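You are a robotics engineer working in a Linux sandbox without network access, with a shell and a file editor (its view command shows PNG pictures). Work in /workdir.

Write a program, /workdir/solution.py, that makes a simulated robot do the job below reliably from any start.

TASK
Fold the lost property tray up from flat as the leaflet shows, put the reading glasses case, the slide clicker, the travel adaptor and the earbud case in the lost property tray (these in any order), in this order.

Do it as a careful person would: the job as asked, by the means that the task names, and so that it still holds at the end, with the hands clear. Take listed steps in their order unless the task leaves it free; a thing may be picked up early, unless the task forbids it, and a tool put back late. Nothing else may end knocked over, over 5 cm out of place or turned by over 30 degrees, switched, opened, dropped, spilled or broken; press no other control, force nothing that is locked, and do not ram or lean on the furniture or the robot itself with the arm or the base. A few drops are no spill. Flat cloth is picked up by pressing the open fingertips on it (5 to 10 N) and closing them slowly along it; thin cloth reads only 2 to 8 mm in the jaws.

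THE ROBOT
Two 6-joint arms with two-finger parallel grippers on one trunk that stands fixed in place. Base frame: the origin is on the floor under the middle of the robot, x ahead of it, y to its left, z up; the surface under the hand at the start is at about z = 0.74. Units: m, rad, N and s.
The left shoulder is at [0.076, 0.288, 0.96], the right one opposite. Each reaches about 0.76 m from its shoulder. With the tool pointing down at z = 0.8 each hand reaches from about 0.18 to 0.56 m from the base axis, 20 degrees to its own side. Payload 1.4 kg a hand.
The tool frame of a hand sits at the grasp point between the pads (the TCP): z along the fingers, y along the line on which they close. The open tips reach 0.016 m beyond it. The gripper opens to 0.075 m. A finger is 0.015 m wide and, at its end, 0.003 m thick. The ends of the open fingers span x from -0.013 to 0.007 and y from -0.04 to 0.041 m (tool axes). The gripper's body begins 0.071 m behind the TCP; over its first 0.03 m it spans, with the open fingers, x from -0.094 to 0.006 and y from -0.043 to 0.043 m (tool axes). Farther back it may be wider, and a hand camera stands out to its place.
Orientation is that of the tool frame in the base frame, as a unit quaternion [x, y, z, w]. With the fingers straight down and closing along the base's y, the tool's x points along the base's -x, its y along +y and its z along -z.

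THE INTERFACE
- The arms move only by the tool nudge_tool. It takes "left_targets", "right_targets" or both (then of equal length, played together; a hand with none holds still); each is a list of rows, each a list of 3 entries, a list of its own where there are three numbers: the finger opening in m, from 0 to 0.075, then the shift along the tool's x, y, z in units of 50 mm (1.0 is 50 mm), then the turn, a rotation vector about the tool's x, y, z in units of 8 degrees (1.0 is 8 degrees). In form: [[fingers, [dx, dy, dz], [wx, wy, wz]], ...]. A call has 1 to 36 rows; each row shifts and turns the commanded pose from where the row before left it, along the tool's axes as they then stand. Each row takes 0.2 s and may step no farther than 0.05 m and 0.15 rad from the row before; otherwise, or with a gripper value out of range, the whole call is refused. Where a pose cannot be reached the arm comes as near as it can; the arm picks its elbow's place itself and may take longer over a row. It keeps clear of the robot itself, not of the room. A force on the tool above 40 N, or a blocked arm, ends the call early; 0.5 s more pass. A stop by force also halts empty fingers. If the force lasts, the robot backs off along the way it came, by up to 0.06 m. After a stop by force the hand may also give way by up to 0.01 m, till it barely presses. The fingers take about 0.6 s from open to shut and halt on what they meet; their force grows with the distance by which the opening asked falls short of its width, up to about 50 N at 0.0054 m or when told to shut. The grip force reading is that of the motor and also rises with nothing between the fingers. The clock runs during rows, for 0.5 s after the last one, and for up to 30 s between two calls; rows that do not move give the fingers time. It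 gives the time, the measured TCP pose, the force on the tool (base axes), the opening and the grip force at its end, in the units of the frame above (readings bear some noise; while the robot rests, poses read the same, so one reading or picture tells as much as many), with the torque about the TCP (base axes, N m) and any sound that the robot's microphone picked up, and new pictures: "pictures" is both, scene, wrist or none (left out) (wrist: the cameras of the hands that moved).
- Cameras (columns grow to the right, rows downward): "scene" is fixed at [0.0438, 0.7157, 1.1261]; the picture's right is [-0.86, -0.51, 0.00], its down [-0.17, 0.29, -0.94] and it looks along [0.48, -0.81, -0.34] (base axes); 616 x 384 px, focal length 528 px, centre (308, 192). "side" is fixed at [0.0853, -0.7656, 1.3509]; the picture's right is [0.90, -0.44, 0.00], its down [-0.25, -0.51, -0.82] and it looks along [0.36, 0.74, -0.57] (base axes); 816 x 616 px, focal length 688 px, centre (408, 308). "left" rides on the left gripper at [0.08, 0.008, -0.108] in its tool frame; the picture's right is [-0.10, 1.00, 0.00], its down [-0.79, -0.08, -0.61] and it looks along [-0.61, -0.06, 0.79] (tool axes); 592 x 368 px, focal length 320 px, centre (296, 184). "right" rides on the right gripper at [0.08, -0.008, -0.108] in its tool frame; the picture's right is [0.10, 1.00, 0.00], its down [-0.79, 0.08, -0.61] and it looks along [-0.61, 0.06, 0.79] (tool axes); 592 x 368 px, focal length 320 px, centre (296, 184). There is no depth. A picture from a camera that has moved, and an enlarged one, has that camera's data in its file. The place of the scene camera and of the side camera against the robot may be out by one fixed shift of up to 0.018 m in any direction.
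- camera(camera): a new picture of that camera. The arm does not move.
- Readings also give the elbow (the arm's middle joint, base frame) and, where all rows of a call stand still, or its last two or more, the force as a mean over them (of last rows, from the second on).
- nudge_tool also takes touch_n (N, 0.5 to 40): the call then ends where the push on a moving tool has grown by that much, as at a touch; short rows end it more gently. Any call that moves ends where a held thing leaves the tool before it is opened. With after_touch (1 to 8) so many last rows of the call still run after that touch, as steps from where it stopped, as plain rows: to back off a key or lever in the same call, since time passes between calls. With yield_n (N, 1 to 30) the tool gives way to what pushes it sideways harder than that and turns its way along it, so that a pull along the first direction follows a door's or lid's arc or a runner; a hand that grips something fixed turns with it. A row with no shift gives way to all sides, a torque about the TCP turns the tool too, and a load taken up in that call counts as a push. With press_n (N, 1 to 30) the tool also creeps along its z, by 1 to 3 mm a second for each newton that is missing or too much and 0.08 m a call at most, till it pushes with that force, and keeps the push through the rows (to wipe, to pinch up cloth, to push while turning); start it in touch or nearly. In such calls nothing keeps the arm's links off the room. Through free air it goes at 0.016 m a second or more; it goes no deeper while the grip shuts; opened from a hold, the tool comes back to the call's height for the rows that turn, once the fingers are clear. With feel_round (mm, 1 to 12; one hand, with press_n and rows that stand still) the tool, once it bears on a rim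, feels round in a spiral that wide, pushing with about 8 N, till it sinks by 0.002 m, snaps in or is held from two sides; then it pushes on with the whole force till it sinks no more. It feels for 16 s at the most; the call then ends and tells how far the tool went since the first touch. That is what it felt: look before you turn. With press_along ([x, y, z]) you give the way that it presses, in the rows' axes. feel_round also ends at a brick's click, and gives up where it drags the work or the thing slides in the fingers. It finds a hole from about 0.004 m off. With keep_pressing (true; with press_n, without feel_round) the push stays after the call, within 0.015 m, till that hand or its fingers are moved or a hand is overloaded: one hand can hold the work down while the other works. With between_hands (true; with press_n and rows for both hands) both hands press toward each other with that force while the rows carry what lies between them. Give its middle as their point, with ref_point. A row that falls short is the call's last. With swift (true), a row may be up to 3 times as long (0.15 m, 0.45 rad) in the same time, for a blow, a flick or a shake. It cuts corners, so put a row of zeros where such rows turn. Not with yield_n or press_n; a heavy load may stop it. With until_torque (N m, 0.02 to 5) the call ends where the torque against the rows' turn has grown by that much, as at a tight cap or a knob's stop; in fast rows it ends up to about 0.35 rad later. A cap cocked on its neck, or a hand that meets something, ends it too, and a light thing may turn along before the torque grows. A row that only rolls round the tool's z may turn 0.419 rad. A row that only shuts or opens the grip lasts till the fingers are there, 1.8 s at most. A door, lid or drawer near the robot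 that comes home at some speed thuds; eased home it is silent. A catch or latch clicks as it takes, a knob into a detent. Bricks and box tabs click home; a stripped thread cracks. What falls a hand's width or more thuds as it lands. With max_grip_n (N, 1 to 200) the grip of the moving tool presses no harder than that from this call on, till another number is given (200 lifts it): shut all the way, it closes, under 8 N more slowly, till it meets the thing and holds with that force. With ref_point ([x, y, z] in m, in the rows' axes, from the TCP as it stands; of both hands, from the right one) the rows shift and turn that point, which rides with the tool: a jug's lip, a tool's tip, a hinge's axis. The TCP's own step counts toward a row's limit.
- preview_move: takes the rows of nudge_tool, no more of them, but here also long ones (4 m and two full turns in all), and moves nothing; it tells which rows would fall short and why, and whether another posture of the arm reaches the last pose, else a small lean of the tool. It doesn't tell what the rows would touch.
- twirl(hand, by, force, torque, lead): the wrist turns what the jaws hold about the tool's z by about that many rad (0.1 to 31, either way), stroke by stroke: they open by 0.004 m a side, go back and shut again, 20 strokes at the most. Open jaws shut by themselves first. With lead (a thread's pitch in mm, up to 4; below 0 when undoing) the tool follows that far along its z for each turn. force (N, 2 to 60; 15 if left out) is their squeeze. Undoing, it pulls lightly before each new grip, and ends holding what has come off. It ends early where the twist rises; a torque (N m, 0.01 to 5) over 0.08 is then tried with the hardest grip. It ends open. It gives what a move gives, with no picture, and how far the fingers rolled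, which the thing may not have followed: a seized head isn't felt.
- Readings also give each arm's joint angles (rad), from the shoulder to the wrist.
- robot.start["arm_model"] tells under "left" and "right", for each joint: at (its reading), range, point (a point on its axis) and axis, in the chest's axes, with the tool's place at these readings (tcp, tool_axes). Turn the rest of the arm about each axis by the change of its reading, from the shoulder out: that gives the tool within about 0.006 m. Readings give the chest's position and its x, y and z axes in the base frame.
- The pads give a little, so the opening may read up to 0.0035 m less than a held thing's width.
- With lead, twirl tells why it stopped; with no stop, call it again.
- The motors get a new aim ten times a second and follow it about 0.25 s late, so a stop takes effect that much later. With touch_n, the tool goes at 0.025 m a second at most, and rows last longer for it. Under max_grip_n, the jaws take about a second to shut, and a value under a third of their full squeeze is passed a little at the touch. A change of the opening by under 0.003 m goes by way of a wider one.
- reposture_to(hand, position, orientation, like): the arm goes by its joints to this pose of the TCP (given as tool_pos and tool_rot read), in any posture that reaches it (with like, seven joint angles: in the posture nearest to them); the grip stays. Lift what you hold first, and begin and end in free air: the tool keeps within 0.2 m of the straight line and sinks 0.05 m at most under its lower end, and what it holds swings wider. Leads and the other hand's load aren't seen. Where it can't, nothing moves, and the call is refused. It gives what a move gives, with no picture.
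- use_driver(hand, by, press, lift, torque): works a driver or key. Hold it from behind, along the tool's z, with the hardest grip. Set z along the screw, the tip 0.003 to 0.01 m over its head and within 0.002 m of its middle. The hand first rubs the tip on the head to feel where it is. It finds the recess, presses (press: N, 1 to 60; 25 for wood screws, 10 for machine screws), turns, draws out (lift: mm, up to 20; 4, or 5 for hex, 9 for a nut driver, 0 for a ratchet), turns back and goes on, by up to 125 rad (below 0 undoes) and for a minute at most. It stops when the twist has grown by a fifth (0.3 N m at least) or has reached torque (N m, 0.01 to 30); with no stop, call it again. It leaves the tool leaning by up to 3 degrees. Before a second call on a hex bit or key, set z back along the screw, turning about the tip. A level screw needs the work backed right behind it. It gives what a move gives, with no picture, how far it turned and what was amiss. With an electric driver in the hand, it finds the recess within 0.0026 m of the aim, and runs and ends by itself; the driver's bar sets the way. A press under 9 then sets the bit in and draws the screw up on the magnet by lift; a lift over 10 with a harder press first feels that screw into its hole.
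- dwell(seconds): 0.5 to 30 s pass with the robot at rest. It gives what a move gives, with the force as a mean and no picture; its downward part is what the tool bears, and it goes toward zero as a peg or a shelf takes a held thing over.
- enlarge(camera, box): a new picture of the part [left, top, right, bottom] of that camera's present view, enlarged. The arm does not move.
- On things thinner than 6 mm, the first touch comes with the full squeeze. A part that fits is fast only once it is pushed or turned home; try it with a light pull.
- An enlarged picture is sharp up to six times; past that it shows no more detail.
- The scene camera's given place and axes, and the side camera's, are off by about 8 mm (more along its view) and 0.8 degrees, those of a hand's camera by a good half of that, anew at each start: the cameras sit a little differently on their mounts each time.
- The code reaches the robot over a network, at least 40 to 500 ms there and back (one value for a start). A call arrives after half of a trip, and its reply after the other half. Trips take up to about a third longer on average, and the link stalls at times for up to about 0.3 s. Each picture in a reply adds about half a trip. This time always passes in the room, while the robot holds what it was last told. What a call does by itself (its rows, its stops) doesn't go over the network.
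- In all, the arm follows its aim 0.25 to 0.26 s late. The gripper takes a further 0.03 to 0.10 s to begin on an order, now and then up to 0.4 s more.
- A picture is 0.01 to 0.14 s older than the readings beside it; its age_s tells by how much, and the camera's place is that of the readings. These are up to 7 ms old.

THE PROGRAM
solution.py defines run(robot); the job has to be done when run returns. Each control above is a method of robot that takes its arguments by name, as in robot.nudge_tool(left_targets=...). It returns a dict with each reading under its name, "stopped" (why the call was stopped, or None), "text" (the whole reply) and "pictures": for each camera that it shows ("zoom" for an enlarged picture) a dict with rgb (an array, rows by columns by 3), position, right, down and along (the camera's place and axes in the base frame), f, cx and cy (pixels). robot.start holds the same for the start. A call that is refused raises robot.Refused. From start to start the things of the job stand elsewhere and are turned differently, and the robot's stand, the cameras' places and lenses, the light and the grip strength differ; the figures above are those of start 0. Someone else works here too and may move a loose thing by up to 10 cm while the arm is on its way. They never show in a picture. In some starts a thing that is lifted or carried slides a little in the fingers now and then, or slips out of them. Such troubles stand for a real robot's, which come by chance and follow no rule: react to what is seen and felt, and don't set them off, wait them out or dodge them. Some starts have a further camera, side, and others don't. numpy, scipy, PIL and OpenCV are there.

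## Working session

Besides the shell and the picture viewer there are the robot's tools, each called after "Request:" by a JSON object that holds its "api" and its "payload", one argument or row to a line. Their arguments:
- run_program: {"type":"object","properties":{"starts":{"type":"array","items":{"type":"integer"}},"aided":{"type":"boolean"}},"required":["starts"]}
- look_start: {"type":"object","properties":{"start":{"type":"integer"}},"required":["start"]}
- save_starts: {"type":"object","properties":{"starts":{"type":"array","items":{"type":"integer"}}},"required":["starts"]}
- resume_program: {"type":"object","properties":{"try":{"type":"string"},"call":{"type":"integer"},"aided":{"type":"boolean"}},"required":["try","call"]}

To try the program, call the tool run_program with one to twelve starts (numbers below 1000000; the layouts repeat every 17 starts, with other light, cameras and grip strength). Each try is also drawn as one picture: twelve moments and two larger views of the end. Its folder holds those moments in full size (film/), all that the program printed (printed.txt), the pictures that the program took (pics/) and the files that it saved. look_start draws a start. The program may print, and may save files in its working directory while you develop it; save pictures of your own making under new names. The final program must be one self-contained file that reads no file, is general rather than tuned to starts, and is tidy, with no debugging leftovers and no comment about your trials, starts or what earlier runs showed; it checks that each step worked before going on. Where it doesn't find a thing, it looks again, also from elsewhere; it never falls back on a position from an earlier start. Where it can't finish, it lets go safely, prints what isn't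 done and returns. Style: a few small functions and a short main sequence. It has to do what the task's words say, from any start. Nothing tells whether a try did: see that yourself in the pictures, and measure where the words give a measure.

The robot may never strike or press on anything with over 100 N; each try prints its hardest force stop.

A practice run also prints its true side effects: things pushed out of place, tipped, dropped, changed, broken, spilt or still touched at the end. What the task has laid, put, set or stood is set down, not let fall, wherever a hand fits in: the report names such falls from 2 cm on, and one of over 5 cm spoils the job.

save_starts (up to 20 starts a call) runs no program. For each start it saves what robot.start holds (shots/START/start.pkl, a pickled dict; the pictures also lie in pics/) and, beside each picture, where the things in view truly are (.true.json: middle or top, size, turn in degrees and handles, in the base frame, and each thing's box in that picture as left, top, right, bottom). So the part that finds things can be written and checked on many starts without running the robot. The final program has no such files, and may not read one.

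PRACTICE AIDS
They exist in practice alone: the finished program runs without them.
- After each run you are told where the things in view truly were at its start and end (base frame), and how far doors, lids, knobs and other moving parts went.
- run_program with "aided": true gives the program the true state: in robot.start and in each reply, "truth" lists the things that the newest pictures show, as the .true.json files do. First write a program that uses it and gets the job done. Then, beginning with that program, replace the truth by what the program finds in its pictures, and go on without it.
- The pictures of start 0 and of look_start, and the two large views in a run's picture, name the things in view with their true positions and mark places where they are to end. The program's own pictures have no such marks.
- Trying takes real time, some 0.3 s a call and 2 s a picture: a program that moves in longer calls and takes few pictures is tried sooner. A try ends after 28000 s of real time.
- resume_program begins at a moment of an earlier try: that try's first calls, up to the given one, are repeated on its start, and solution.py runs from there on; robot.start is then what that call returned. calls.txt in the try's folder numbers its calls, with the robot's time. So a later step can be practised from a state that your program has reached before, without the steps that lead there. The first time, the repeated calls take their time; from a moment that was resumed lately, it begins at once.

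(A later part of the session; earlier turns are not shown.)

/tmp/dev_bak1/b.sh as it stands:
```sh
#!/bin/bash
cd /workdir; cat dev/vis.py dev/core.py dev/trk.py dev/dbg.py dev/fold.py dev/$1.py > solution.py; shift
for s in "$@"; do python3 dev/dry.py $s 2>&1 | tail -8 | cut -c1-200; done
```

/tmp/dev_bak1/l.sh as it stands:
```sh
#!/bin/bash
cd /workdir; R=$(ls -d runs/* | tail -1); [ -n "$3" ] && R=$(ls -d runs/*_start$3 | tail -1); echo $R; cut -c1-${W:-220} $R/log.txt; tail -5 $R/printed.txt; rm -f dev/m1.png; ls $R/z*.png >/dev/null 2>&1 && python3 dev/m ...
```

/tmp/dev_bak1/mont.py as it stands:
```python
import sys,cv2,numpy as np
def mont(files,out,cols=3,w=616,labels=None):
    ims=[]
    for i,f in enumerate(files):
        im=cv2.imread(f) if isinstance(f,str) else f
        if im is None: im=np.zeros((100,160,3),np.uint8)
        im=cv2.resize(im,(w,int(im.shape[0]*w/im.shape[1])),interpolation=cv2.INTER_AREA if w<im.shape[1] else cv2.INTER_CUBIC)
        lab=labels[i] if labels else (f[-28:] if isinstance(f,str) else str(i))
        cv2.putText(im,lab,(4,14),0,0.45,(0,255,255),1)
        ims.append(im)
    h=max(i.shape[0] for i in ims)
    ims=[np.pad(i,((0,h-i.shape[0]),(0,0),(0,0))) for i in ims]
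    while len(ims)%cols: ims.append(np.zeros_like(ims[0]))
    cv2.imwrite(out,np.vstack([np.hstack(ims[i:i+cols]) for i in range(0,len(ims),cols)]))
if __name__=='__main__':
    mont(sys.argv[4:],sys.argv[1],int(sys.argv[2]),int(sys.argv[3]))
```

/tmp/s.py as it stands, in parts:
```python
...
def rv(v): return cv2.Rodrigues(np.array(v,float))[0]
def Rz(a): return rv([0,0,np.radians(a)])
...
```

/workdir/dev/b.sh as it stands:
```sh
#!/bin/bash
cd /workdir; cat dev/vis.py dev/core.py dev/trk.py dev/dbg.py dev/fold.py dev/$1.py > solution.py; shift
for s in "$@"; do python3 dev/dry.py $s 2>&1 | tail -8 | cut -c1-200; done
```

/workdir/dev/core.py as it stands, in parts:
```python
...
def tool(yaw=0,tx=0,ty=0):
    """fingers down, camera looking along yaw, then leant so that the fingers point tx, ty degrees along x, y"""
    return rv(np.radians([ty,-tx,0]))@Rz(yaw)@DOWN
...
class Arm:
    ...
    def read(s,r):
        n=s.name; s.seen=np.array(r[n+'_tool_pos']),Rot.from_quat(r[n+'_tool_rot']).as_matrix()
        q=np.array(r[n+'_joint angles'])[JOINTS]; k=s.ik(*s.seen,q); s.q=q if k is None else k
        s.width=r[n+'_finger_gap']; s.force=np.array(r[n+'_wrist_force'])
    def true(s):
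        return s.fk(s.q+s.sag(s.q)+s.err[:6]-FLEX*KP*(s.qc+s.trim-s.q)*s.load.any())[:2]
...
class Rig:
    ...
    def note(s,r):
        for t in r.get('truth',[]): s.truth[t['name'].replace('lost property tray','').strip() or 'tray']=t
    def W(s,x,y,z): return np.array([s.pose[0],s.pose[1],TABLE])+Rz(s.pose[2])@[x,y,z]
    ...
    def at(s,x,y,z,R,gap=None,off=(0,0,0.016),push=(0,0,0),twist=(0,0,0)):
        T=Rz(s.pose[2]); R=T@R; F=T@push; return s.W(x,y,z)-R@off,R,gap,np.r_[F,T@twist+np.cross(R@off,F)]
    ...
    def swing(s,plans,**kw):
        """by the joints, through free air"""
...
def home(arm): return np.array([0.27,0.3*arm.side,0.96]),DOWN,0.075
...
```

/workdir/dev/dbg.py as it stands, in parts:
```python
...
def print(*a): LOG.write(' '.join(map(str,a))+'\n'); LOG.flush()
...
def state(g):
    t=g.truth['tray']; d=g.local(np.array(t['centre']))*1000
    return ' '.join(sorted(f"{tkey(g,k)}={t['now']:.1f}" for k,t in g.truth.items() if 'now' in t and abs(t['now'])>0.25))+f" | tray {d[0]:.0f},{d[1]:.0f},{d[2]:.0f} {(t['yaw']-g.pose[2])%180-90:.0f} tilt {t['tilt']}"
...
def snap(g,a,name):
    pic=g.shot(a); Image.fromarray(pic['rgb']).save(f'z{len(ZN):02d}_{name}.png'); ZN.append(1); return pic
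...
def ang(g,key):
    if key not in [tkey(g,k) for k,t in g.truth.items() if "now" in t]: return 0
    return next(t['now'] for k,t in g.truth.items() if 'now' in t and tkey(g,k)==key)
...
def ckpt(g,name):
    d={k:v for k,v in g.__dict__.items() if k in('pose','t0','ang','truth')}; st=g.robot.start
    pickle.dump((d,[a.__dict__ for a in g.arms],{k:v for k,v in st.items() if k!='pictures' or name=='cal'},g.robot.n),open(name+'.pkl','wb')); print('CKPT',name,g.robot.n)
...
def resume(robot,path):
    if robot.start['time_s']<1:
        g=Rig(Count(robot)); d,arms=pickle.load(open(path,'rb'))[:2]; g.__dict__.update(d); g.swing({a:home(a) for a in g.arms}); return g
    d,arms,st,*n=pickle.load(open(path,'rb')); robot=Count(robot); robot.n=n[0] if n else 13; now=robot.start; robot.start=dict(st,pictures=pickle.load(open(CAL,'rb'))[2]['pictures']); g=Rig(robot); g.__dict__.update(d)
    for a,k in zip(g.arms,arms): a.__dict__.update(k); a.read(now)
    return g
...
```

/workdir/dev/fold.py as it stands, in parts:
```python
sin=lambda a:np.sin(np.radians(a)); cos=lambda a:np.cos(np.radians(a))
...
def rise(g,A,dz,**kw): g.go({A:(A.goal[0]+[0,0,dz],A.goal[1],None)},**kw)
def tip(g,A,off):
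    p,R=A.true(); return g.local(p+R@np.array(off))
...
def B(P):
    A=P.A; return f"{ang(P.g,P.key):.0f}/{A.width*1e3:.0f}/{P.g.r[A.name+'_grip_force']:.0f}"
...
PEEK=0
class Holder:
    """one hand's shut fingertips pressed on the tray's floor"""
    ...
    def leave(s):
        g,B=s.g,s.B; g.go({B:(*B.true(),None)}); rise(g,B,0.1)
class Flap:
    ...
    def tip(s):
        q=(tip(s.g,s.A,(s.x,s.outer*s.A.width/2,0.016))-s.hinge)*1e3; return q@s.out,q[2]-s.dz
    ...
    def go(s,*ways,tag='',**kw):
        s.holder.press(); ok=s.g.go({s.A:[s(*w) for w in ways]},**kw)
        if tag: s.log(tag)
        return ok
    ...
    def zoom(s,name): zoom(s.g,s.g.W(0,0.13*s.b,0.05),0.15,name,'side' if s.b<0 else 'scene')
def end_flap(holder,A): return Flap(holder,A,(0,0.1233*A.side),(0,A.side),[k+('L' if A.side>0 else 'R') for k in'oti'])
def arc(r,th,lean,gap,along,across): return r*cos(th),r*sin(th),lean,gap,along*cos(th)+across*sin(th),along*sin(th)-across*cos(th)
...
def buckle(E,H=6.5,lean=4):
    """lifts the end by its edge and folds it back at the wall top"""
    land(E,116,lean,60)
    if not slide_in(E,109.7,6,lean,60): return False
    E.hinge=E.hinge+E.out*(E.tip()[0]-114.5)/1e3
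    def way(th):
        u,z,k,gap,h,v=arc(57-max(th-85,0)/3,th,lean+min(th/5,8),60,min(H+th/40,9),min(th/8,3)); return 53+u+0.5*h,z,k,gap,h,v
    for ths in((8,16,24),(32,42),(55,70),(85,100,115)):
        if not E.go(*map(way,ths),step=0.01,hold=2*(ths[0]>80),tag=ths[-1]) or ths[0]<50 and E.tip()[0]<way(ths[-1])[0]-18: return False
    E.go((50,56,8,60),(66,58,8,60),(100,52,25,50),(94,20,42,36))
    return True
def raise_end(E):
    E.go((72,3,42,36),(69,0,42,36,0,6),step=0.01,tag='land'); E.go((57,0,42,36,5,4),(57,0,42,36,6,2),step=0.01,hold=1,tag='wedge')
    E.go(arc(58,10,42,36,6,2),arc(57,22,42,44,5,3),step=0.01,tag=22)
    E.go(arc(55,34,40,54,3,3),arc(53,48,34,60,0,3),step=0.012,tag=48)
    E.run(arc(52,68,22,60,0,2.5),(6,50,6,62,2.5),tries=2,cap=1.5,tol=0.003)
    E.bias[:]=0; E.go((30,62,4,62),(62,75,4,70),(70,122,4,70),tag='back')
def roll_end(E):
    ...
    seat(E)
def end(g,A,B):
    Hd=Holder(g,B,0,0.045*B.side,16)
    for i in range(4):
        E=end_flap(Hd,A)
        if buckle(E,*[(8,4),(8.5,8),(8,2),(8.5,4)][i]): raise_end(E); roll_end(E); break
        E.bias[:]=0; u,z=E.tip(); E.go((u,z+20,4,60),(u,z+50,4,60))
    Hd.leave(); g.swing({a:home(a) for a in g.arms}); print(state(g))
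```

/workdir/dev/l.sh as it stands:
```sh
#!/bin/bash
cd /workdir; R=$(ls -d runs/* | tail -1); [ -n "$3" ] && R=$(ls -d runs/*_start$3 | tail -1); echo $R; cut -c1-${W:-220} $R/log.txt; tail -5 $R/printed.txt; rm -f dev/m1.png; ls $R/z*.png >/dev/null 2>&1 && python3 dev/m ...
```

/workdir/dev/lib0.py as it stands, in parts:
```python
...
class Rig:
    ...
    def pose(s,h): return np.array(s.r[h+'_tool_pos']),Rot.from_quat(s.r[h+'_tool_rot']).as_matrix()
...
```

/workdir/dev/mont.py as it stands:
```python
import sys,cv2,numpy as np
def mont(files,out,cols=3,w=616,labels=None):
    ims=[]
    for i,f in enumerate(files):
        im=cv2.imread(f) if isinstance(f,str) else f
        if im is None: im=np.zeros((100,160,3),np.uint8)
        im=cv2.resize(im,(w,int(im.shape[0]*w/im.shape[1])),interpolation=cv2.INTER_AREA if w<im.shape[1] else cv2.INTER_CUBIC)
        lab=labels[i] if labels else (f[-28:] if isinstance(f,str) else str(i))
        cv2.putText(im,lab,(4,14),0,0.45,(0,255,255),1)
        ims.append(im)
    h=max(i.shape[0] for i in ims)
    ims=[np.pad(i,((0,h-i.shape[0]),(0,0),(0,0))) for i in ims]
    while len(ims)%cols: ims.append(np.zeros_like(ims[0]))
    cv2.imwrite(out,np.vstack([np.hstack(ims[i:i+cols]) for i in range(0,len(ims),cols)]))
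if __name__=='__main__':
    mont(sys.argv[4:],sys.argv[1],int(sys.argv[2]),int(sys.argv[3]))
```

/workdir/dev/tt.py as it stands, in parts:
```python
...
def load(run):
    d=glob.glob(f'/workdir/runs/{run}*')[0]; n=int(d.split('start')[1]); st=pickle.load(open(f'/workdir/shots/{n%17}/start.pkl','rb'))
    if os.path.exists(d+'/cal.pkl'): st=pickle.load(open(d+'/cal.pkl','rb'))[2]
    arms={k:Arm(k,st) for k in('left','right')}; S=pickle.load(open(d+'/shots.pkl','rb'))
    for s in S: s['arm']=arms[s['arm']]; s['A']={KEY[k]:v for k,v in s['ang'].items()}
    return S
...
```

```bash
cd /workdir; python3 - <<'E'
s=open('dev/fold.py').read()
old=s[s.index("    def way(th):"):s.index("    E.go((50,56,8,60)")]
new='''    if not(E.go(arc(113,9,lean,60,H,1),arc(112,17,7,60,H,1),step=0.01,tag=18) and np.hypot(*E.tip())>100): return False
    if not(E.go(arc(108,24,9,60,H,0.5),arc(101,29,8,60,H,0),step=0.01,tag=35) and np.hypot(*E.tip())>86): return False
    E.go((66,52,4,60,3,1.5),step=0.01,tag=47)
    E.go((48,52,6,60,3,3),step=0.01,tag=60)
    E.go((35,43,10,60,2,4),step=0.01,hold=3,tag=70)
'''
s=s.replace(old,new)
s=s[:s.index("def end(g,A,B)")]+'''def prime(g,A,tilt=19):
    """tips the tray by an ear onto its end flap, so that the flap's edge stays off the table"""
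    b=A.side; phi=78; W=lambda z,gap:g.at(-0.0765+0.05*sin(phi),b*(0.12+0.05*cos(phi)),z,tool(b*(90-phi)),gap)
    g.swing({A:W(0.09,0.045)},max_grip_n=200); ok=g.go({A:W(0.018,0.045)},hold=1) and g.go({A:W(0.018,0)},hold=4) and 0.001<A.width<0.007
    if ok:
        p,R=A.true(); c=g.W(0,b*0.1233,0); axis=Rz(g.pose[2])@[-b,0,0]
        def way(k): r=rv(axis*np.radians(k)); return c+r@(p-c),r@R,0,np.r_[0,0,-7,axis*0.02*min(k,15)]
        g.go({A:[way(k) for k in(0,tilt)]},ang=0.05,hold=2); g.note(g.robot.camera(camera='scene')); print('tipped',state(g)); zoom(g,g.W(0,0,0.05),0.3,'tip','side')
        g.go({A:[way(k) for k in(6,3,1,0)]},ang=0.05,hold=1)
    g.go({A:(*A.true(),0.03)},hold=2); rise(g,A,0.08); g.note(g.robot.camera(camera='scene')); print('primed',ok,state(g))
def end(g,A,B):
    for i in range(3):
        prime(g,A); Hd=Holder(g,B,0,0.045*B.side,16); E=end_flap(Hd,A); ok=buckle(E)
        if ok: raise_end(E); roll_end(E)
        else: E.bias[:]=0; u,z=E.tip(); E.go((u,z+20,4,60),(u,z+50,4,60))
        Hd.leave(); g.swing({a:home(a) for a in g.arms}); print(state(g))
        if ok: break
'''
open('dev/fold.py','w').write(s)
E
dev/b.sh e47 11
```

```text
dry done; closest (0.115, 58) calls 164
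```

Request:
{"api": "resume_program", "payload": {
  "try": "090_start11",
  "call": 249,
  "aided": true
}}

```text
start 11: the program ran to its end; ended at 782 s after 196 calls; force stops 0; side effects: none; picture: runs/095_start11/film.png
truly, at the start (base frame, m): lost property tray middle [0.368, 0.009, 0.741], turned -74.0 degrees; reading glasses case middle [0.391, 0.394, 0.756], turned -175.0 degrees; lost property tray inside top [0.372, 0.01, 0.743], turned -74.0 degrees; slide clicker middle [0.329, -0.398, 0.75], turned -16.0 degrees; travel adaptor middle [0.238, -0.315, 0.759], turned 21.0 degrees; earbud case middle [0.224, 0.302, 0.752], turned 58.0 degrees; lost property tray right front ear middle [0.314, -0.168, 0.741], turned to 0.0 degrees (shut 90.0, open 0.0); lost property tray front wall middle [0.269, -0.02, 0.741], turned to 0.0 degrees (shut 90.0, open 0.0); lost property tray right outer wall middle [0.411, -0.135, 0.741], turned to 0.0 degrees (shut 90.0, open 0.0); lost property tray left outer wall middle [0.326, 0.153, 0.741], turned to 0.0 degrees (shut 90.0, open 0.0); lost property tray left wall top middle [0.317, 0.182, 0.741], turned to 0.0 degrees (shut 90.0, open 0.0); lost property tray right wall top middle [0.419, -0.163, 0.741], turned to 0.0 degrees (shut 90.0, open 0.0); lost property tray left inner wall middle [0.309, 0.21, 0.741], turned to 0.0 degrees (shut 90.0, open 0.0); lost property tray left front ear middle [0.227, 0.128, 0.741], turned to 0.0 degrees (shut 90.0, open 0.0); lost property tray right inner wall middle [0.427, -0.191, 0.741], turned to 0.0 degrees (shut 90.0, open 0.0); lost property tray left back ear middle [0.422, 0.186, 0.741], turned to 0.0 degrees (shut 90.0, open 0.0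)
truly, at the end (base frame, m): lost property tray middle [0.286, 0.02, 0.741], turned -110.0 degrees; reading glasses case middle [0.391, 0.394, 0.756], turned -175.0 degrees; lost property tray inside top [0.289, 0.018, 0.743], turned -110.0 degrees; slide clicker middle [0.329, -0.398, 0.75], turned -16.0 degrees; travel adaptor middle [0.238, -0.315, 0.759], turned 21.0 degrees; earbud case middle [0.224, 0.302, 0.752], turned 58.0 degrees; lost property tray left front ear middle [0.282, 0.166, 0.773], turned to 61.0 degrees (shut 90.0, open 0.0); lost property tray left inner wall middle [0.356, 0.216, 0.751], turned to -1.4 degrees (shut 90.0, open 0.0); lost property tray right wall top middle [0.233, -0.127, 0.786], turned to 44.8 degrees (shut 90.0, open 0.0); lost property tray right inner wall middle [0.24, -0.108, 0.806], turned to 44.5 degrees (shut 90.0, open 0.0); lost property tray left wall top middle [0.346, 0.189, 0.743], turned to 16.1 degrees (shut 90.0, open 0.0); lost property tray right back ear middle [0.334, -0.135, 0.777], turned to 74.2 degrees (shut 90.0, open 0.0); lost property tray left outer wall middle [0.336, 0.161, 0.742], turned to 0.7 degrees (shut 90.0, open 0.0); lost property tray right outer wall middle [0.239, -0.112, 0.762], turned to 51.4 degrees (shut 90.0, open 0.0); lost property tray right front ear middle [0.196, -0.083, 0.774], turned to 77.8 degrees (shut 90.0, open 0.0); lost property tray left back ear middle [0.424, 0.116, 0.774], turned to 59.8 degrees (shut 90.0, open 0.0)
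truly, parts that move: lost property tray right front ear turns from 90 (shut) to 0 (open) degrees: 0 at the start, 0 to 108.7 on the way, 77.8 at the end; lost property tray front wall turns from 90 (shut) to 0 (open) degrees: 0 at the start, 0 to 91.2 on the way, 76.5 at the end; lost property tray right outer wall turns from 90 (shut) to 0 (open) degrees: 0 at the start, 0 to 90.5 on the way, 51.4 at the end; lost property tray left outer wall turns from 90 (shut) to 0 (open) degrees: 0 at the start, -0.1 to 14.4 on the way, 0.7 at the end; lost property tray left wall top turns from 90 (shut) to 0 (open) degrees: 0 at the start, -1.7 to 70.5 on the way, 16.1 at the end; lost property tray right wall top turns from 90 (shut) to 0 (open) degrees: 0 at the start, -0.1 to 104 on the way, 44.8 at the end; lost property tray left inner wall turns from 90 (shut) to 0 (open) degrees: 0 at the start, -3.9 to 14 on the way, -1.4 at the end; lost property tray left front ear turns from 90 (shut) to 0 (open) degrees: 0 at the start, 0 to 81 on the way, 61 at the end
```

```bash
cd /workdir; W=130 dev/l.sh 2 600
```

```text
runs/095_start11
tipped F=85.5 N=80.3 eFL=77.6 eFR=77.7 eNL=77.1 eNR=73.2 oL=0.5 oR=15.9 | tray -14,-4,35 2 tilt 16
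primed True F=85.5 N=79.2 eFL=77.6 eFR=77.7 eNL=77.1 eNR=74.5 oL=0.5 oR=3.6 | tray -14,1,1 2 tilt 0
 in (105,-1,5) g61 b(0,-0) 1 0 0 | 86 79 78 74 y-1 2
 18 (110,30,6) g61 b(0,-0) 10 8 7 | 86 79 78 74 y-1 2
 35 (102,44,5) g61 b(0,-0) 11 16 14 | 86 79 78 74 y-1 2
 47 (70,53,3) g61 b(0,-0) 10 55 13 | 86 79 78 74 y-1 2
 60 (50,51,5) g61 b(0,-0) 10 78 12 | 86 79 78 74 y-1 2
 70 (38,41,9) g60 b(0,-0) 4 104 11 | 86 79 78 74 y-1 2
 land (74,3,41) g36 b(0,-0) 4 54 2 | 86 79 78 74 y-1 2
 wedge (50,2,43) g37 b(0,-0) 8 54 2 | 86 79 78 74 y-1 2
 22 (44,20,44) g44 b(0,-0) 32 54 2 | 85 79 78 74 y-1 2
 48 (32,36,35) g60 b(0,-0) 53 54 2 | 82 76 81 78 y-1 2
 (19, 48) (18,48,22) g60 b(0,-0) 73 54 2 | 81 75 86 84 y-1 2
 (6, 50) (4,53,6) g62 b(-0,2) 88 52 2 | 81 75 91 96 y-1 2
 back (69,119,3) g70 b(0,-0) 45 52 2 | 81 75 78 78 y-1 2
 round (84,84,0) g54 b(0,-0) 47 55 2 | 80 75 79 78 y-1 2
 35 (26,67,0) g54 b(0,-0) 78 79 6 | 80 77 91 98 y-1 2
 (9, 49) (7,50,1) g46 b(-0,1) 89 90 10 | 86 88 99 109 y-1 2
 (5, 35) (5,36,0) g41 b(-0,1) 90 99 22 | 86 91 90 99 y-1 2
 (4, 18) (4,14,-0) g38 b(-0,1) 90 99 45 | 86 91 90 94 y-1 2
 floor (5,3,-0) g37 b(-0,1) 90 99 50 | 86 91 90 92 y-1 2
STOP the held thing left th seat:701<roll_end:680<end:694 [[0, 1, 17], [-1, 1, 6]] row 4 (right
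 22 (7,3,-1) g25 b(-0,1) 89 82 85 | 86 85 90 90 y-2 0
 pinch (4,2,1) g20 b(-0,1) 89 80 87 | 86 84 90 90 y-2 0
 open (8,6,0) g30 b(0,-0) 88 70 90 | 86 84 89 89 y-2 0
CKPT caughtr 317
 touch (-9,63,-0) g0 b(0,-0) 53 55 57 | 85 81 84 82 y-2 0
 10 (-12,57,0) g0 b(0,-0) 54 56 65 | 86 86 85 85 y-2 0
 15 (-12,58,0) g0 b(0,-0) 54 53 68 | 86 86 86 86 y-2 0
 20 (-13,59,1) g0 b(0,-0) 55 49 72 | 86 86 88 88 y-2 0
 25 (-13,60,1) g0 b(0,-0) 56 46 75 | 87 86 92 92 y-2 0
 off (8,115,0) g0 b(0,-0) 50 53 55 | 85 79 84 78 y-2 0
F=85.3 N=79.1 eFL=76.6 eFR=83.6 eNL=76.6 eNR=78.5 iR=55.1 oL=0.9 oR=49.7 tR=52.8 | tray -11,2,1 0 tilt 0
tipped F=85.2 N=81.9 eFL=76.2 eFR=83.3 eNL=69.3 eNR=79.6 iR=55.0 oL=12.9 oR=48.7 tR=52.8 | tray -39,-3,29 -9 tilt 13
primed True F=85.3 N=79.2 eFL=77.5 eFR=83.3 eNL=72.6 eNR=78.2 iR=54.9 oL=0.7 oR=48.7 tR=52.8 | tray -38,-8,1 -10 tilt 0
 in (108,-0,4) g61 b(0,-0) 0 0 0 | 80 79 78 73 y-8 -10
 18 (84,31,11) g60 b(0,-0) 0 0 0 | 80 79 78 73 y-8 -10
F=79.4 N=79.2 eFL=77.5 eFR=79.0 eNL=72.6 eNR=79.0 iL=0.3 iR=55.0 oR=50.2 tR=53.8 | tray -38,-8,1 -10 tilt 0
tipped F=80.6 N=82.0 eFL=60.2 eFR=79.0 eNL=59.2 eNR=81.7 iL=0.3 iR=54.7 oL=11.6 oR=49.1 tR=53.8 | tray -79,-8,26 -20 tilt 12
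primed True F=80.7 N=78.9 eFL=66.8 eFR=79.6 eNL=61.1 eNR=81.7 iL=0.3 iR=54.6 oL=0.3 oR=49.1 tR=53.8 | tray -79,-20,1 -21 tilt 0
 in (95,-5,7) g60 b(0,-0) 1 -1 0 | 6 78 67 61 y-4 -24
 18 (108,30,5) g61 b(0,-0) 10 8 8 | 6 78 67 61 y-4 -24
 35 (98,44,5) g61 b(0,-0) 14 14 13 | 7 78 67 61 y-5 -24
 47 (85,53,-1) g61 b(0,-0) 14 29 14 | 7 78 67 61 y-5 -24
 60 (60,49,2) g61 b(0,-0) 7 63 13 | 7 78 67 61 y-5 -24
 70 (55,37,4) g61 b(0,-0) 6 70 10 | 7 78 67 61 y-5 -24
 land (83,3,38) g36 b(0,-0) 0 3 -4 | 6 78 67 61 y-5 -24
 wedge (49,8,43) g36 b(0,-0) 1 16 -2 | 6 78 67 61 y-5 -24
 22 (38,29,45) g44 b(0,-0) 1 16 -2 | 6 78 67 61 y-5 -24
 48 (29,43,35) g60 b(0,-0) 1 16 -2 | 6 78 67 61 y-5 -24
 (19, 48) (18,48,21) g60 b(-1,0) 1 16 -2 | 6 78 67 61 y-5 -24
 (6, 50) (4,49,5) g62 b(-1,-1) 1 16 -2 | 6 78 67 61 y-5 -24
 back (72,117,1) g70 b(0,-0) 1 16 -2 | 6 78 67 61 y-5 -24
 round (88,82,-2) g54 b(0,-0) 1 16 -2 | 6 78 67 61 y-5 -24
 35 (34,58,-3) g54 b(0,-0) 1 16 -2 | 6 78 67 61 y-5 -24
 (9, 49) (16,37,-3) g47 b(1,-2) 1 16 -2 | 6 76 67 61 y-5 -24
 (5, 35) (10,27,-2) g42 b(1,-3) 1 16 -2 | 6 76 67 61 y-5 -24
 (4, 18) (9,11,-2) g38 b(1,-3) 1 16 -2 | 6 76 67 61 y-5 -24
 floor (8,-1,-2) g37 b(1,-3) 0 16 -2 | 6 76 67 61 y-5 -24
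 22 (5,-1,-2) g22 b(1,-3) 1 16 -2 | 6 76 67 61 y-5 -24
 pinch (-3,2,-0) g0 b(1,-3) 1 16 -2 | 6 76 67 61 y-5 -24
 open (17,4,-2) g30 b(0,-0) 1 16 -2 | 6 76 67 61 y-5 -24
CKPT caughtl 428
 touch (4,46,-3) g0 b(0,-0) 1 16 -1 | 6 76 67 61 y-5 -24
 10 (9,28,-5) g0 b(0,-0) 1 16 -1 | 6 76 67 61 y-5 -24
 15 (13,17,-5) g0 b(0,-0) 1 16 -1 | 6 76 67 61 y-5 -24
 20 (18,6,-7) g0 b(0,-0) 1 16 -1 | 6 76 58 61 y-5 -24
 25 (20,-1,-7) g0 b(0,-0) 0 16 -1 | 6 76 52 61 y-5 -24
 off (14,113,-3) g0 b(0,-0) 1 16 -1 | 6 76 60 61 y-5 -24
F=6.9 N=76.5 eFL=59.8 eFR=74.2 eNL=61.0 eNR=77.8 iL=-1.4 iR=44.5 oL=0.7 oR=51.4 tL=16.1 tR=44.8 | tray -96,-6,1 -23 tilt 0
CKPT ends 445
```

```bash
cd /workdir; cat > dev/e48.py <<'E'
def run(robot):
    g=resume(robot,'/workdir/runs/093_start11/floorl.pkl'); A,B=g.arms
    global PEEK; PEEK=1
    H=Holder.__new__(Holder); H.g,H.B=g,B; E=end_flap(H,A); E.hinge,E.dz,E.bias,H.load=pickle.load(open('/workdir/runs/093_start11/El.pkl','rb')); E.pitch=10
    E.go(*[(3,3,0,k,0,3,0.25) for k in(32,27,22)],hold=1,tag=22)
    for n in(5,7,10): E.go((2,3,0,0,0,3,0.1),hold=8,tag=f'pinch{n}',max_grip_n=n)
    mid=E.tip()[0]-A.width*500
    E.bias[:]=0; E.go((mid,6,0,0),(mid+15,8,0,30),hold=2,tag='open',max_grip_n=200); E.go((mid+15,75,0,30)); E.pitch=0; E.zoom('caught'); snap(g,A,'c')
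    E.go((mid-2,68,0,1),hold=2); E.go((mid-2,56,0,1,0,3),step=0.005,tag='touch')
    for n in(10,15,20,25,30): E.go((mid-2,54,0,1,0,n),hold=2,tag=n)
    print(g.r['text'][-300:])
    E.go((mid-2,70,0,1),tag='off'); E.zoom('done')
E
dev/b.sh e48
```

```text
(no output)
```

Request:
{"api": "resume_program", "payload": {
  "try": "093_start11",
  "call": 383,
  "aided": true
}}

```text
start 11: the program ran to its end; ended at 727 s after 30 calls; force stops 0; side effects: lost tray is still touched; picture: runs/096_start11/film.png
truly, at the start (base frame, m): lost property tray middle [0.368, 0.009, 0.741], turned -74.0 degrees; reading glasses case middle [0.391, 0.394, 0.756], turned -175.0 degrees; lost property tray inside top [0.372, 0.01, 0.743], turned -74.0 degrees; slide clicker middle [0.329, -0.398, 0.75], turned -16.0 degrees; travel adaptor middle [0.238, -0.315, 0.759], turned 21.0 degrees; earbud case middle [0.224, 0.302, 0.752], turned 58.0 degrees; lost property tray right front ear middle [0.314, -0.168, 0.741], turned to 0.0 degrees (shut 90.0, open 0.0); lost property tray front wall middle [0.269, -0.02, 0.741], turned to 0.0 degrees (shut 90.0, open 0.0); lost property tray right outer wall middle [0.411, -0.135, 0.741], turned to 0.0 degrees (shut 90.0, open 0.0); lost property tray left outer wall middle [0.326, 0.153, 0.741], turned to 0.0 degrees (shut 90.0, open 0.0); lost property tray left wall top middle [0.317, 0.182, 0.741], turned to 0.0 degrees (shut 90.0, open 0.0); lost property tray right wall top middle [0.419, -0.163, 0.741], turned to 0.0 degrees (shut 90.0, open 0.0); lost property tray left inner wall middle [0.309, 0.21, 0.741], turned to 0.0 degrees (shut 90.0, open 0.0); lost property tray left front ear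 middle [0.227, 0.128, 0.741], turned to 0.0 degrees (shut 90.0, open 0.0); lost property tray right inner wall middle [0.427, -0.191, 0.741], turned to 0.0 degrees (shut 90.0, open 0.0); lost property tray left back ear middle [0.422, 0.186, 0.741], turned to 0.0 degrees (shut 90.0, open 0.0)
truly, at the end (base frame, m): lost property tray middle [0.387, 0.006, 0.741], turned -89.0 degrees; reading glasses case middle [0.391, 0.394, 0.756], turned -175.0 degrees; lost property tray inside top [0.391, 0.006, 0.743], turned -89.0 degrees; slide clicker middle [0.329, -0.398, 0.75], turned -16.0 degrees; travel adaptor middle [0.238, -0.315, 0.759], turned 21.0 degrees; earbud case middle [0.224, 0.302, 0.752], turned 58.0 degrees; lost property tray left wall top middle [0.386, 0.126, 0.796], turned to 69.5 degrees (shut 90.0, open 0.0); lost property tray left inner wall middle [0.386, 0.123, 0.771], turned to 108.9 degrees (shut 90.0, open 0.0); lost property tray left outer wall middle [0.386, 0.13, 0.768], turned to 89.8 degrees (shut 90.0, open 0.0); lost property tray left front ear middle [0.341, 0.126, 0.77], turned to 89.6 degrees (shut 90.0, open 0.0); lost property tray left back ear middle [0.43, 0.127, 0.769], turned to 89.6 degrees (shut 90.0, open 0.0); lost property tray front wall middle [0.308, 0.006, 0.768], turned to 84.3 degrees (shut 90.0, open 0.0); lost property tray right front ear middle [0.342, -0.125, 0.77], turned to 72.0 degrees (shut 90.0, open 0.0); lost property tray back wall middle [0.466, 0.007, 0.768], turned to 86.0 degrees (shut 90.0, open 0.0); lost property tray right outer wall middle [0.389, -0.144, 0.742], turned to 0.1 degrees (shut 90.0, open 0.0); lost property tray right back ear middle [0.437, -0.13, 0.769], turned to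 61.1 degrees (shut 90.0, open 0.0)
truly, parts that move: lost property tray right front ear turns from 90 (shut) to 0 (open) degrees: 0 at the start, 0 to 77.7 on the way, 72 at the end; lost property tray front wall turns from 90 (shut) to 0 (open) degrees: 0 at the start, 0 to 91.2 on the way, 84.3 at the end; lost property tray right outer wall turns from 90 (shut) to 0 (open) degrees: 0 at the start, -0.1 to 6.6 on the way, 0.1 at the end; lost property tray left outer wall turns from 90 (shut) to 0 (open) degrees: 0 at the start, 0 to 89.9 on the way, 89.8 at the end; lost property tray left wall top turns from 90 (shut) to 0 (open) degrees: 0 at the start, 0 to 107.4 on the way, 69.5 at the end; lost property tray right wall top turns from 90 (shut) to 0 (open) degrees: 0 at the start, -0.5 to 23.9 on the way, 12.3 at the end; lost property tray left inner wall turns from 90 (shut) to 0 (open) degrees: 0 at the start, 0 to 109.3 on the way, 108.9 at the end; lost property tray left front ear turns from 90 (shut) to 0 (open) degrees: 0 at the start, 0 to 112.1 on the way, 89.6 at the end
```

```bash
cd /workdir; W=200 dev/l.sh 3 600
```

```text
runs/096_start11
STOP the held thing left th  [[-1, -1, 3], [0, -1, 18]] row 4 (left 
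 22 (2,4,0) g25 b(-2,-3) 89 84 81 | 86 85 90 90 y-12 -1
 pinch5 (1,3,2) g22 b(-2,-3) 89 84 82 | 86 85 90 90 y-12 -1
 pinch7 (1,3,2) g19 b(-2,-3) 89 77 92 | 86 84 90 90 y-12 -1
 pinch10 (1,3,2) g18 b(-2,-3) 89 77 93 | 86 84 90 90 y-12 -1
 open (10,6,-0) g30 b(0,-0) 90 69 109 | 86 84 90 90 y-12 -1
 touch (-8,55,-1) g0 b(0,-0) 90 69 109 | 86 84 90 90 y-12 -1
 10 (-8,56,-1) g0 b(0,-0) 90 70 109 | 86 84 90 90 y-12 -1
 15 (-8,57,-1) g0 b(0,-0) 90 70 109 | 86 84 90 90 y-12 -1
 20 (-8,57,-1) g0 b(0,-0) 90 70 109 | 86 84 90 90 y-12 -1
 25 (-7,57,-1) g0 b(0,-0) 90 70 109 | 86 84 90 90 y-12 -1
 30 (-7,54,-1) g0 b(0,-0) 90 70 109 | 86 84 90 90 y-12 -1
rce: 0.1
right_joint angles: [0.476, 0.684, 0.0, 1.955, 0.154, 1.274, 0.517]
right_elbow: [0.2262, -0.2129, 1.1636]
left joints allow a turn about the tool's z of: [2.618, -1.571]
chest position: [-0.0004, -0.0002, 0.9601]
chest axes: [[1.0, 0.0, 0.0006], [0.0, 1.0, 0.0001], [-0.0006, -0.0001, 1.0]]
 off (-8,64,-1) g0 b(0,-0) 90 70 109 | 86 84 90 90 y-12 -1
```

View /workdir/dev/m1.png

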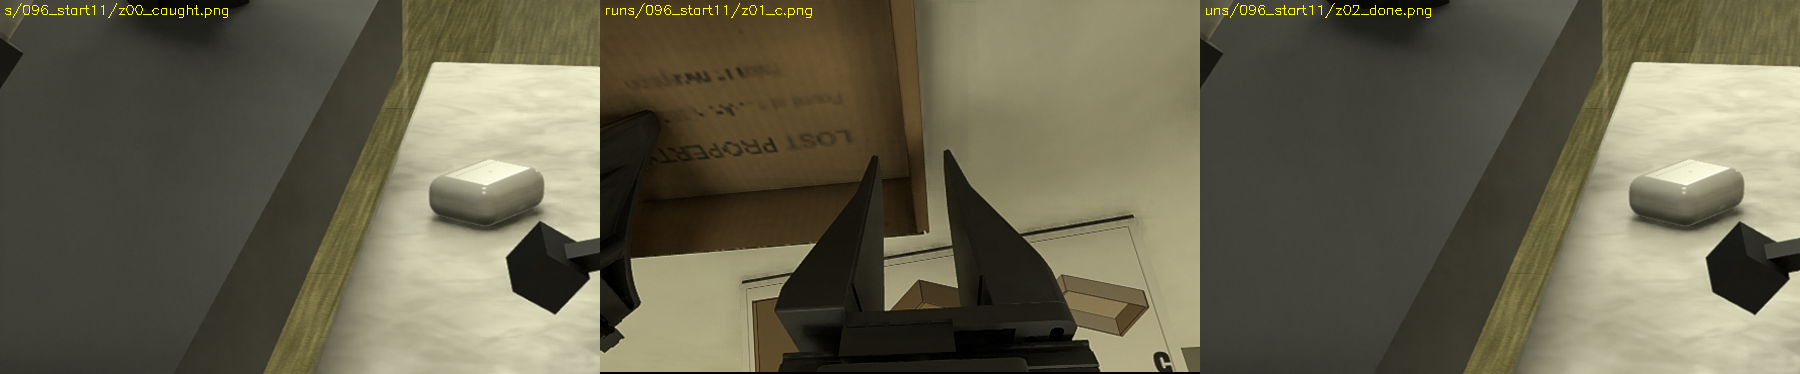

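```bash
cd /workdir; ls runs/096_start11 runs/096_start11/pics | head -60; tail -32 runs/096_start11/calls.txt | head -14; cat runs/096_start11/printed.txt | head; python3 - <<'E'
import json,glob
for f in glob.glob('/workdir/shots/11/pics/*scene.true.json'):
    for t in json.load(open(f))['things']:
        if 'left' in t['name'] and ('inner' in t['name'] or 'top' in t['name']) or 'inside' in t['name']: print(t)
E
```

```text
runs/096_start11:
calls.txt
film
film.png
log.txt
pics
printed.txt
solution.py
z00_caught.png
z01_c.png
z02_done.png

runs/096_start11/pics:
437_scene.json
437_scene.png
439_scene.json
439_scene.png
442_scene.json
442_scene.png
444_scene.json
444_scene.png
446_scene.json
446_scene.png
448_scene.json
448_scene.png
450_zoom.json
450_zoom.png
451_left.json
451_left.png
454_scene.json
454_scene.png
456_scene.json
456_scene.png
458_scene.json
458_scene.png
460_scene.json
460_scene.png
462_scene.json
462_scene.png
464_scene.json
464_scene.png
466_scene.json
466_scene.png
467_zoom.json
467_zoom.png
382 691.9 s nudge_tool
383 692.2 s camera
384 694.0 s nudge_tool
385 694.3 s camera
386 696.2 s nudge_tool
387 698.8 s nudge_tool
388 699.1 s camera
389 701.8 s nudge_tool
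390 702.1 s camera
391 704.8 s nudge_tool
392 705.0 s camera
393 706.8 s nudge_tool
394 707.0 s camera
395 708.5 s nudge_tool
{'name': 'lost property tray inside', 'top': [0.372, 0.01, 0.743], 'size': [0.202, 0.126], 'yaw': -74.0}
{'name': 'lost property tray left wall top', 'centre': [0.317, 0.182, 0.741], 'moves': 'turns', 'axis': [0.96, 0.28, 0.0], 'pivot': [0.318, 0.178, 0.741], 'now': 0.0, 'shut_open': [90.0, 0.0], 'box': [308, 180, 370, 185]}
{'name': 'lost property tray left inner wall', 'centre': [0.309, 0.21, 0.741], 'handles': [[0.304, 0.227, 0.741]], 'moves': 'turns', 'axis': [0.96, 0.28, 0.0], 'pivot': [0.316, 0.185, 0.741], 'now': 0.0, 'shut_open': [90.0, 0.0], 'box': [305, 174, 368, 184]}
```

```bash
cd /workdir; cat > dev/e48.py <<'E'
def run(robot):
    g=resume(robot,'/workdir/runs/093_start11/floorl.pkl'); A,B=g.arms
    H=Holder.__new__(Holder); H.g,H.B=g,B; E=end_flap(H,A); E.hinge,E.dz,E.bias,H.load=pickle.load(open('/workdir/runs/093_start11/El.pkl','rb')); E.pitch=10
    def S(t): g.note(g.robot.camera(camera='scene')); print(t,np.round(E.tip()),round(A.width*1e3,1),[ang(g,k) for k in E.ks],(tip(g,B,(0,0,0.016))*1e3).round(),state(g).split('|')[1])
    E.go(*[(3,3,0,k,0,3,0.25) for k in(32,27,22)],hold=1); S(22)
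    E.go((3,3,0,0,0,3,0.1),hold=6,max_grip_n=35); S('hard'); mid=E.tip()[0]-A.width*500
    for n in(6,3): E.go((2,3,0,0,0,3,0.1),hold=6,max_grip_n=n); S(n)
    E.bias[:]=0; E.go((mid+15,6,0,30),hold=2,max_grip_n=200); E.go((mid+15,75,0,30)); E.pitch=0; S('caught'); ckpt(g,'caught'); H.leave(); H.press=lambda:0; b=A.side
    E.hinge=E.hinge+[0.02,0,0]; E.go((mid-2,68,15,1),hold=2); E.go((mid-2,55,15,1,0,3),(mid-2,54,15,1,0,10),step=0.005); S('touch')
    F=lambda y,z,n=0:g.at(-0.025,b*y,z,tool(0,8,35*b),0.002,push=(0,b*n,0))
    g.go({B:[F(0.06,0.04),F(0.085,0.012)]}); S('B'); g.go({B:F(0.113,0.012,7)},step=0.01,hold=2); S('push')
    for n in(15,20,25,30): E.go((mid-2,53,15,1,0,n),hold=2); S(n)
    g.go({B:F(0.06,0.04)}); E.go((mid-2,90,15,1)); S('off')
E
dev/b.sh e48 11
```

```text
dry done; closest (-0.039, 21) calls 33 NEAR  [-0. -0.  1. -0.  4. -0.]
 NEAR  [-1. -0.  3. -0. 11. -0.]
 NEAR  [-0. -0.  2. -0.  6.  0.]
```

Request:
{"api": "resume_program", "payload": {
  "try": "093_start11",
  "call": 383,
  "aided": true
}}

```text
start 11: the program ran to its end; ended at 732 s after 32 calls; force stops 0; side effects: none; picture: runs/097_start11/film.png
truly, at the start (base frame, m): lost property tray middle [0.368, 0.009, 0.741], turned -74.0 degrees; reading glasses case middle [0.391, 0.394, 0.756], turned -175.0 degrees; lost property tray inside top [0.372, 0.01, 0.743], turned -74.0 degrees; slide clicker middle [0.329, -0.398, 0.75], turned -16.0 degrees; travel adaptor middle [0.238, -0.315, 0.759], turned 21.0 degrees; earbud case middle [0.224, 0.302, 0.752], turned 58.0 degrees; lost property tray right front ear middle [0.314, -0.168, 0.741], turned to 0.0 degrees (shut 90.0, open 0.0); lost property tray front wall middle [0.269,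 -0.02, 0.741], turned to 0.0 degrees (shut 90.0, open 0.0); lost property tray right outer wall middle [0.411, -0.135, 0.741], turned to 0.0 degrees (shut 90.0, open 0.0); lost property tray left outer wall middle [0.326, 0.153, 0.741], turned to 0.0 degrees (shut 90.0, open 0.0); lost property tray left wall top middle [0.317, 0.182, 0.741], turned to 0.0 degrees (shut 90.0, open 0.0); lost property tray right wall top middle [0.419, -0.163, 0.741], turned to 0.0 degrees (shut 90.0, open 0.0); lost property tray left inner wall middle [0.309, 0.21, 0.741], turned to 0.0 degrees (shut 90.0, open 0.0); lost property tray left front ear middle [0.227, 0.128, 0.741], turned to 0.0 degrees (shut 90.0, open 0.0); lost property tray right inner wall middle [0.427, -0.191, 0.741], turned to 0.0 degrees (shut 90.0, open 0.0); lost property tray left back ear middle [0.422, 0.186, 0.741], turned to 0.0 degrees (shut 90.0, open 0.0)
truly, at the end (base frame, m): lost property tray middle [0.373, 0.017, 0.741], turned -96.0 degrees; reading glasses case middle [0.391, 0.394, 0.756], turned -175.0 degrees; lost property tray inside top [0.377, 0.016, 0.743], turned -96.0 degrees; slide clicker middle [0.329, -0.398, 0.75], turned -16.0 degrees; travel adaptor middle [0.238, -0.315, 0.759], turned 21.0 degrees; earbud case middle [0.224, 0.302, 0.752], turned 58.0 degrees; lost property tray left wall top middle [0.387, 0.136, 0.796], turned to 69.9 degrees (shut 90.0, open 0.0); lost property tray front wall middle [0.295, 0.025, 0.768], turned to 84.3 degrees (shut 90.0, open 0.0); lost property tray left inner wall middle [0.386, 0.132, 0.771], turned to 108.4 degrees (shut 90.0, open 0.0); lost property tray left outer wall middle [0.387, 0.139, 0.768], turned to 89.8 degrees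 (shut 90.0, open 0.0); lost property tray left back ear middle [0.43, 0.131, 0.769], turned to 89.6 degrees (shut 90.0, open 0.0); lost property tray left front ear middle [0.342, 0.141, 0.77], turned to 89.6 degrees (shut 90.0, open 0.0); lost property tray back wall middle [0.451, 0.008, 0.768], turned to 86.0 degrees (shut 90.0, open 0.0); lost property tray right front ear middle [0.313, -0.108, 0.77], turned to 72.0 degrees (shut 90.0, open 0.0); lost property tray right back ear middle [0.406, -0.124, 0.769], turned to 61.2 degrees (shut 90.0, open 0.0); lost property tray right outer wall middle [0.357, -0.133, 0.741], turned to -0.0 degrees (shut 90.0, open 0.0)
truly, parts that move: lost property tray right front ear turns from 90 (shut) to 0 (open) degrees: 0 at the start, 0 to 72 on the way, 72 at the end; lost property tray front wall turns from 90 (shut) to 0 (open) degrees: 0 at the start, 0 to 88.3 on the way, 84.3 at the end; lost property tray right outer wall turns from 90 (shut) to 0 (open) degrees: 0 at the start, 0 to 0.2 on the way, -0 at the end; lost property tray left outer wall turns from 90 (shut) to 0 (open) degrees: 0 at the start, 0 to 89.9 on the way, 89.8 at the end; lost property tray left wall top turns from 90 (shut) to 0 (open) degrees: 0 at the start, 0 to 98 on the way, 69.9 at the end; lost property tray right wall top turns from 90 (shut) to 0 (open) degrees: 0 at the start, 0 to 12.4 on the way, 12.4 at the end; lost property tray left inner wall turns from 90 (shut) to 0 (open) degrees: 0 at the start, 0 to 109 on the way, 108.4 at the end; lost property tray left front ear turns from 90 (shut) to 0 (open) degrees: 0 at the start, 0 to 89.7 on the way, 89.6 at the end
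```

```bash
cd /workdir; W=200 dev/l.sh 3 600
```

```text
runs/097_start11
STOP the held thing left th  [[-1, -1, 3], [0, -1, 18]] row 4 (left 
22 [2. 4.] 25.0 [88.7, 84.4, 81.0] [  1. -45.  10.]  tray -2,-12,2 -1 tilt 0
hard [1. 4.] 8.6 [89.9, 71.2, 109.0] [  3. -49.  12.]  tray -2,-12,1 -1 tilt 0
6 [1. 4.] 8.6 [89.9, 71.2, 109.0] [  3. -49.  12.]  tray -2,-12,1 -1 tilt 0
3 [1. 4.] 8.6 [89.9, 71.2, 109.0] [  3. -49.  12.]  tray -2,-12,1 -1 tilt 0
caught [14. 72.] 29.6 [89.8, 69.5, 108.9] [  3. -49.  12.]  tray -2,-12,1 -1 tilt 0
CKPT caught 395
touch [-3. 57.] 0.1 [89.8, 69.8, 108.5] [ -1. -54. 103.]  tray -2,-12,1 -1 tilt 0
B [-2. 58.] 0.1 [89.8, 69.9, 108.4] [-26.  76.   6.]  tray -2,-12,1 -1 tilt 0
push [ 5. 57.] 0.1 [89.8, 69.7, 108.6] [-26. 114.  10.]  tray -15,-2,1 -8 tilt 0
15 [ 5. 58.] 0.1 [89.8, 69.7, 108.6] [-26. 114.  10.]  tray -15,-2,1 -8 tilt 0
20 [ 4. 59.] 0.1 [89.8, 69.7, 108.6] [-26. 114.  10.]  tray -15,-2,1 -8 tilt 0
25 [ 4. 58.] 0.1 [89.8, 69.7, 108.6] [-26. 114.  10.]  tray -15,-1,1 -8 tilt 0
30 [ 4. 55.] 0.1 [89.8, 69.7, 108.7] [-26. 114.  10.]  tray -15,-1,1 -8 tilt 0
off [-2. 87.] 0.1 [89.8, 69.9, 108.4] [-27.  52.  28.]  tray -16,-1,1 -8 tilt 0
```

```bash
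cd /workdir; cat > dev/e48.py <<'E'
def run(robot):
    g=resume(robot,'/workdir/runs/093_start11/floorl.pkl'); A,B=g.arms
    H=Holder.__new__(Holder); H.g,H.B=g,B; E=end_flap(H,A); E.hinge,E.dz,E.bias,H.load=pickle.load(open('/workdir/runs/093_start11/El.pkl','rb')); E.pitch=10
    def S(t): g.note(g.robot.camera(camera='scene')); print(t,np.round(E.tip()),round(A.width*1e3,1),g.r['left_grip_force'],[ang(g,k) for k in E.ks],state(g).split('|')[1])
    E.go(*[(3,3,0,k,0,3,0.25) for k in(32,27,22)],hold=1); S(22)
    E.go((3,3,0,0,0,3,0.1),hold=6,max_grip_n=35); S('hard'); mid=E.tip()[0]-A.width*500; E.bias[:]=0
    for z,n in((22,7),(32,10),(40,14),(25,25)):
        E.go((mid+9,6,0,18),hold=2,max_grip_n=200); E.go((mid+9,z,0,18)); S('up'); E.go((mid,z,0,0),hold=8,max_grip_n=n); S(f'pinch{n}')
        for v in(10,16,22): E.go((mid,z-5,0,0,0,v),hold=1,step=0.004); S(v)
        E.go((mid+9,z-5,0,18,0,3),hold=2,max_grip_n=200); S('open')
        E.go((mid+9,70,0,18)); E.go((mid-2,68,0,1),hold=2); E.go((mid-2,56,0,1,0,3),(mid-2,54,0,1,0,22),step=0.005,hold=2); S('press')
        E.go((mid,70,0,1),(mid+12,70,0,24),(mid+12,40,0,24))
        if ang(g,'tL')>80: break
    E.go((mid+12,90,0,24)); S('off')
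E
dev/b.sh e48
```

```text
(no output)
```

Request:
{"api": "resume_program", "payload": {
  "try": "093_start11",
  "call": 383,
  "aided": true
}}

```text
start 11: the program ran to its end; ended at 724 s after 25 calls; force stops 0; side effects: lost tray is still touched; picture: runs/098_start11/film.png
truly, at the start (base frame, m): lost property tray middle [0.368, 0.009, 0.741], turned -74.0 degrees; reading glasses case middle [0.391, 0.394, 0.756], turned -175.0 degrees; lost property tray inside top [0.372, 0.01, 0.743], turned -74.0 degrees; slide clicker middle [0.329, -0.398, 0.75], turned -16.0 degrees; travel adaptor middle [0.238, -0.315, 0.759], turned 21.0 degrees; earbud case middle [0.224, 0.302, 0.752], turned 58.0 degrees; lost property tray right front ear middle [0.314, -0.168, 0.741], turned to 0.0 degrees (shut 90.0, open 0.0); lost property tray front wall middle [0.269, -0.02, 0.741], turned to 0.0 degrees (shut 90.0, open 0.0); lost property tray right outer wall middle [0.411, -0.135, 0.741], turned to 0.0 degrees (shut 90.0, open 0.0); lost property tray left outer wall middle [0.326, 0.153, 0.741], turned to 0.0 degrees (shut 90.0, open 0.0); lost property tray left wall top middle [0.317, 0.182, 0.741], turned to 0.0 degrees (shut 90.0, open 0.0); lost property tray right wall top middle [0.419, -0.163, 0.741], turned to 0.0 degrees (shut 90.0, open 0.0); lost property tray left inner wall middle [0.309, 0.21, 0.741], turned to 0.0 degrees (shut 90.0, open 0.0); lost property tray left front ear middle [0.227, 0.128, 0.741], turned to 0.0 degrees (shut 90.0, open 0.0); lost property tray right inner wall middle [0.427, -0.191, 0.741], turned to 0.0 degrees (shut 90.0, open 0.0); lost property tray left back ear middle [0.422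, 0.186, 0.741], turned to 0.0 degrees (shut 90.0, open 0.0)
truly, at the end (base frame, m): lost property tray middle [0.387, 0.008, 0.741], turned -89.0 degrees; reading glasses case middle [0.391, 0.394, 0.756], turned -175.0 degrees; lost property tray inside top [0.391, 0.008, 0.743], turned -89.0 degrees; slide clicker middle [0.329, -0.398, 0.75], turned -16.0 degrees; travel adaptor middle [0.238, -0.315, 0.759], turned 21.0 degrees; earbud case middle [0.224, 0.302, 0.752], turned 58.0 degrees; lost property tray left wall top middle [0.386, 0.128, 0.795], turned to 83.2 degrees (shut 90.0, open 0.0); lost property tray left inner wall middle [0.386, 0.125, 0.769], turned to 96.0 degrees (shut 90.0, open 0.0); lost property tray left outer wall middle [0.386, 0.132, 0.768], turned to 89.5 degrees (shut 90.0, open 0.0); lost property tray left front ear middle [0.341, 0.128, 0.77], turned to 89.6 degrees (shut 90.0, open 0.0); lost property tray left back ear middle [0.429, 0.129, 0.769], turned to 89.6 degrees (shut 90.0, open 0.0); lost property tray right front ear middle [0.342, -0.123, 0.77], turned to 72.0 degrees (shut 90.0, open 0.0); lost property tray front wall middle [0.308, 0.007, 0.768], turned to 84.8 degrees (shut 90.0, open 0.0); lost property tray back wall middle [0.465, 0.009, 0.768], turned to 86.0 degrees (shut 90.0, open 0.0); lost property tray right outer wall middle [0.388, -0.142, 0.742], turned to 0.2 degrees (shut 90.0, open 0.0); lost property tray right back ear middle [0.436, -0.128, 0.769], turned to 61.0 degrees (shut 90.0, open 0.0)
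truly, parts that move: lost property tray right front ear turns from 90 (shut) to 0 (open) degrees: 0 at the start, 0 to 72 on the way, 72 at the end; lost property tray front wall turns from 90 (shut) to 0 (open) degrees: 0 at the start, 0 to 88.3 on the way, 84.8 at the end; lost property tray right outer wall turns from 90 (shut) to 0 (open) degrees: 0 at the start, 0 to 0.2 on the way, 0.2 at the end; lost property tray left outer wall turns from 90 (shut) to 0 (open) degrees: 0 at the start, 0 to 90 on the way, 89.5 at the end; lost property tray left wall top turns from 90 (shut) to 0 (open) degrees: 0 at the start, 0 to 98 on the way, 83.2 at the end; lost property tray right wall top turns from 90 (shut) to 0 (open) degrees: 0 at the start, 0 to 12.4 on the way, 12.4 at the end; lost property tray left inner wall turns from 90 (shut) to 0 (open) degrees: 0 at the start, 0 to 109.8 on the way, 96 at the end; lost property tray left front ear turns from 90 (shut) to 0 (open) degrees: 0 at the start, 0 to 89.7 on the way, 89.6 at the end
```

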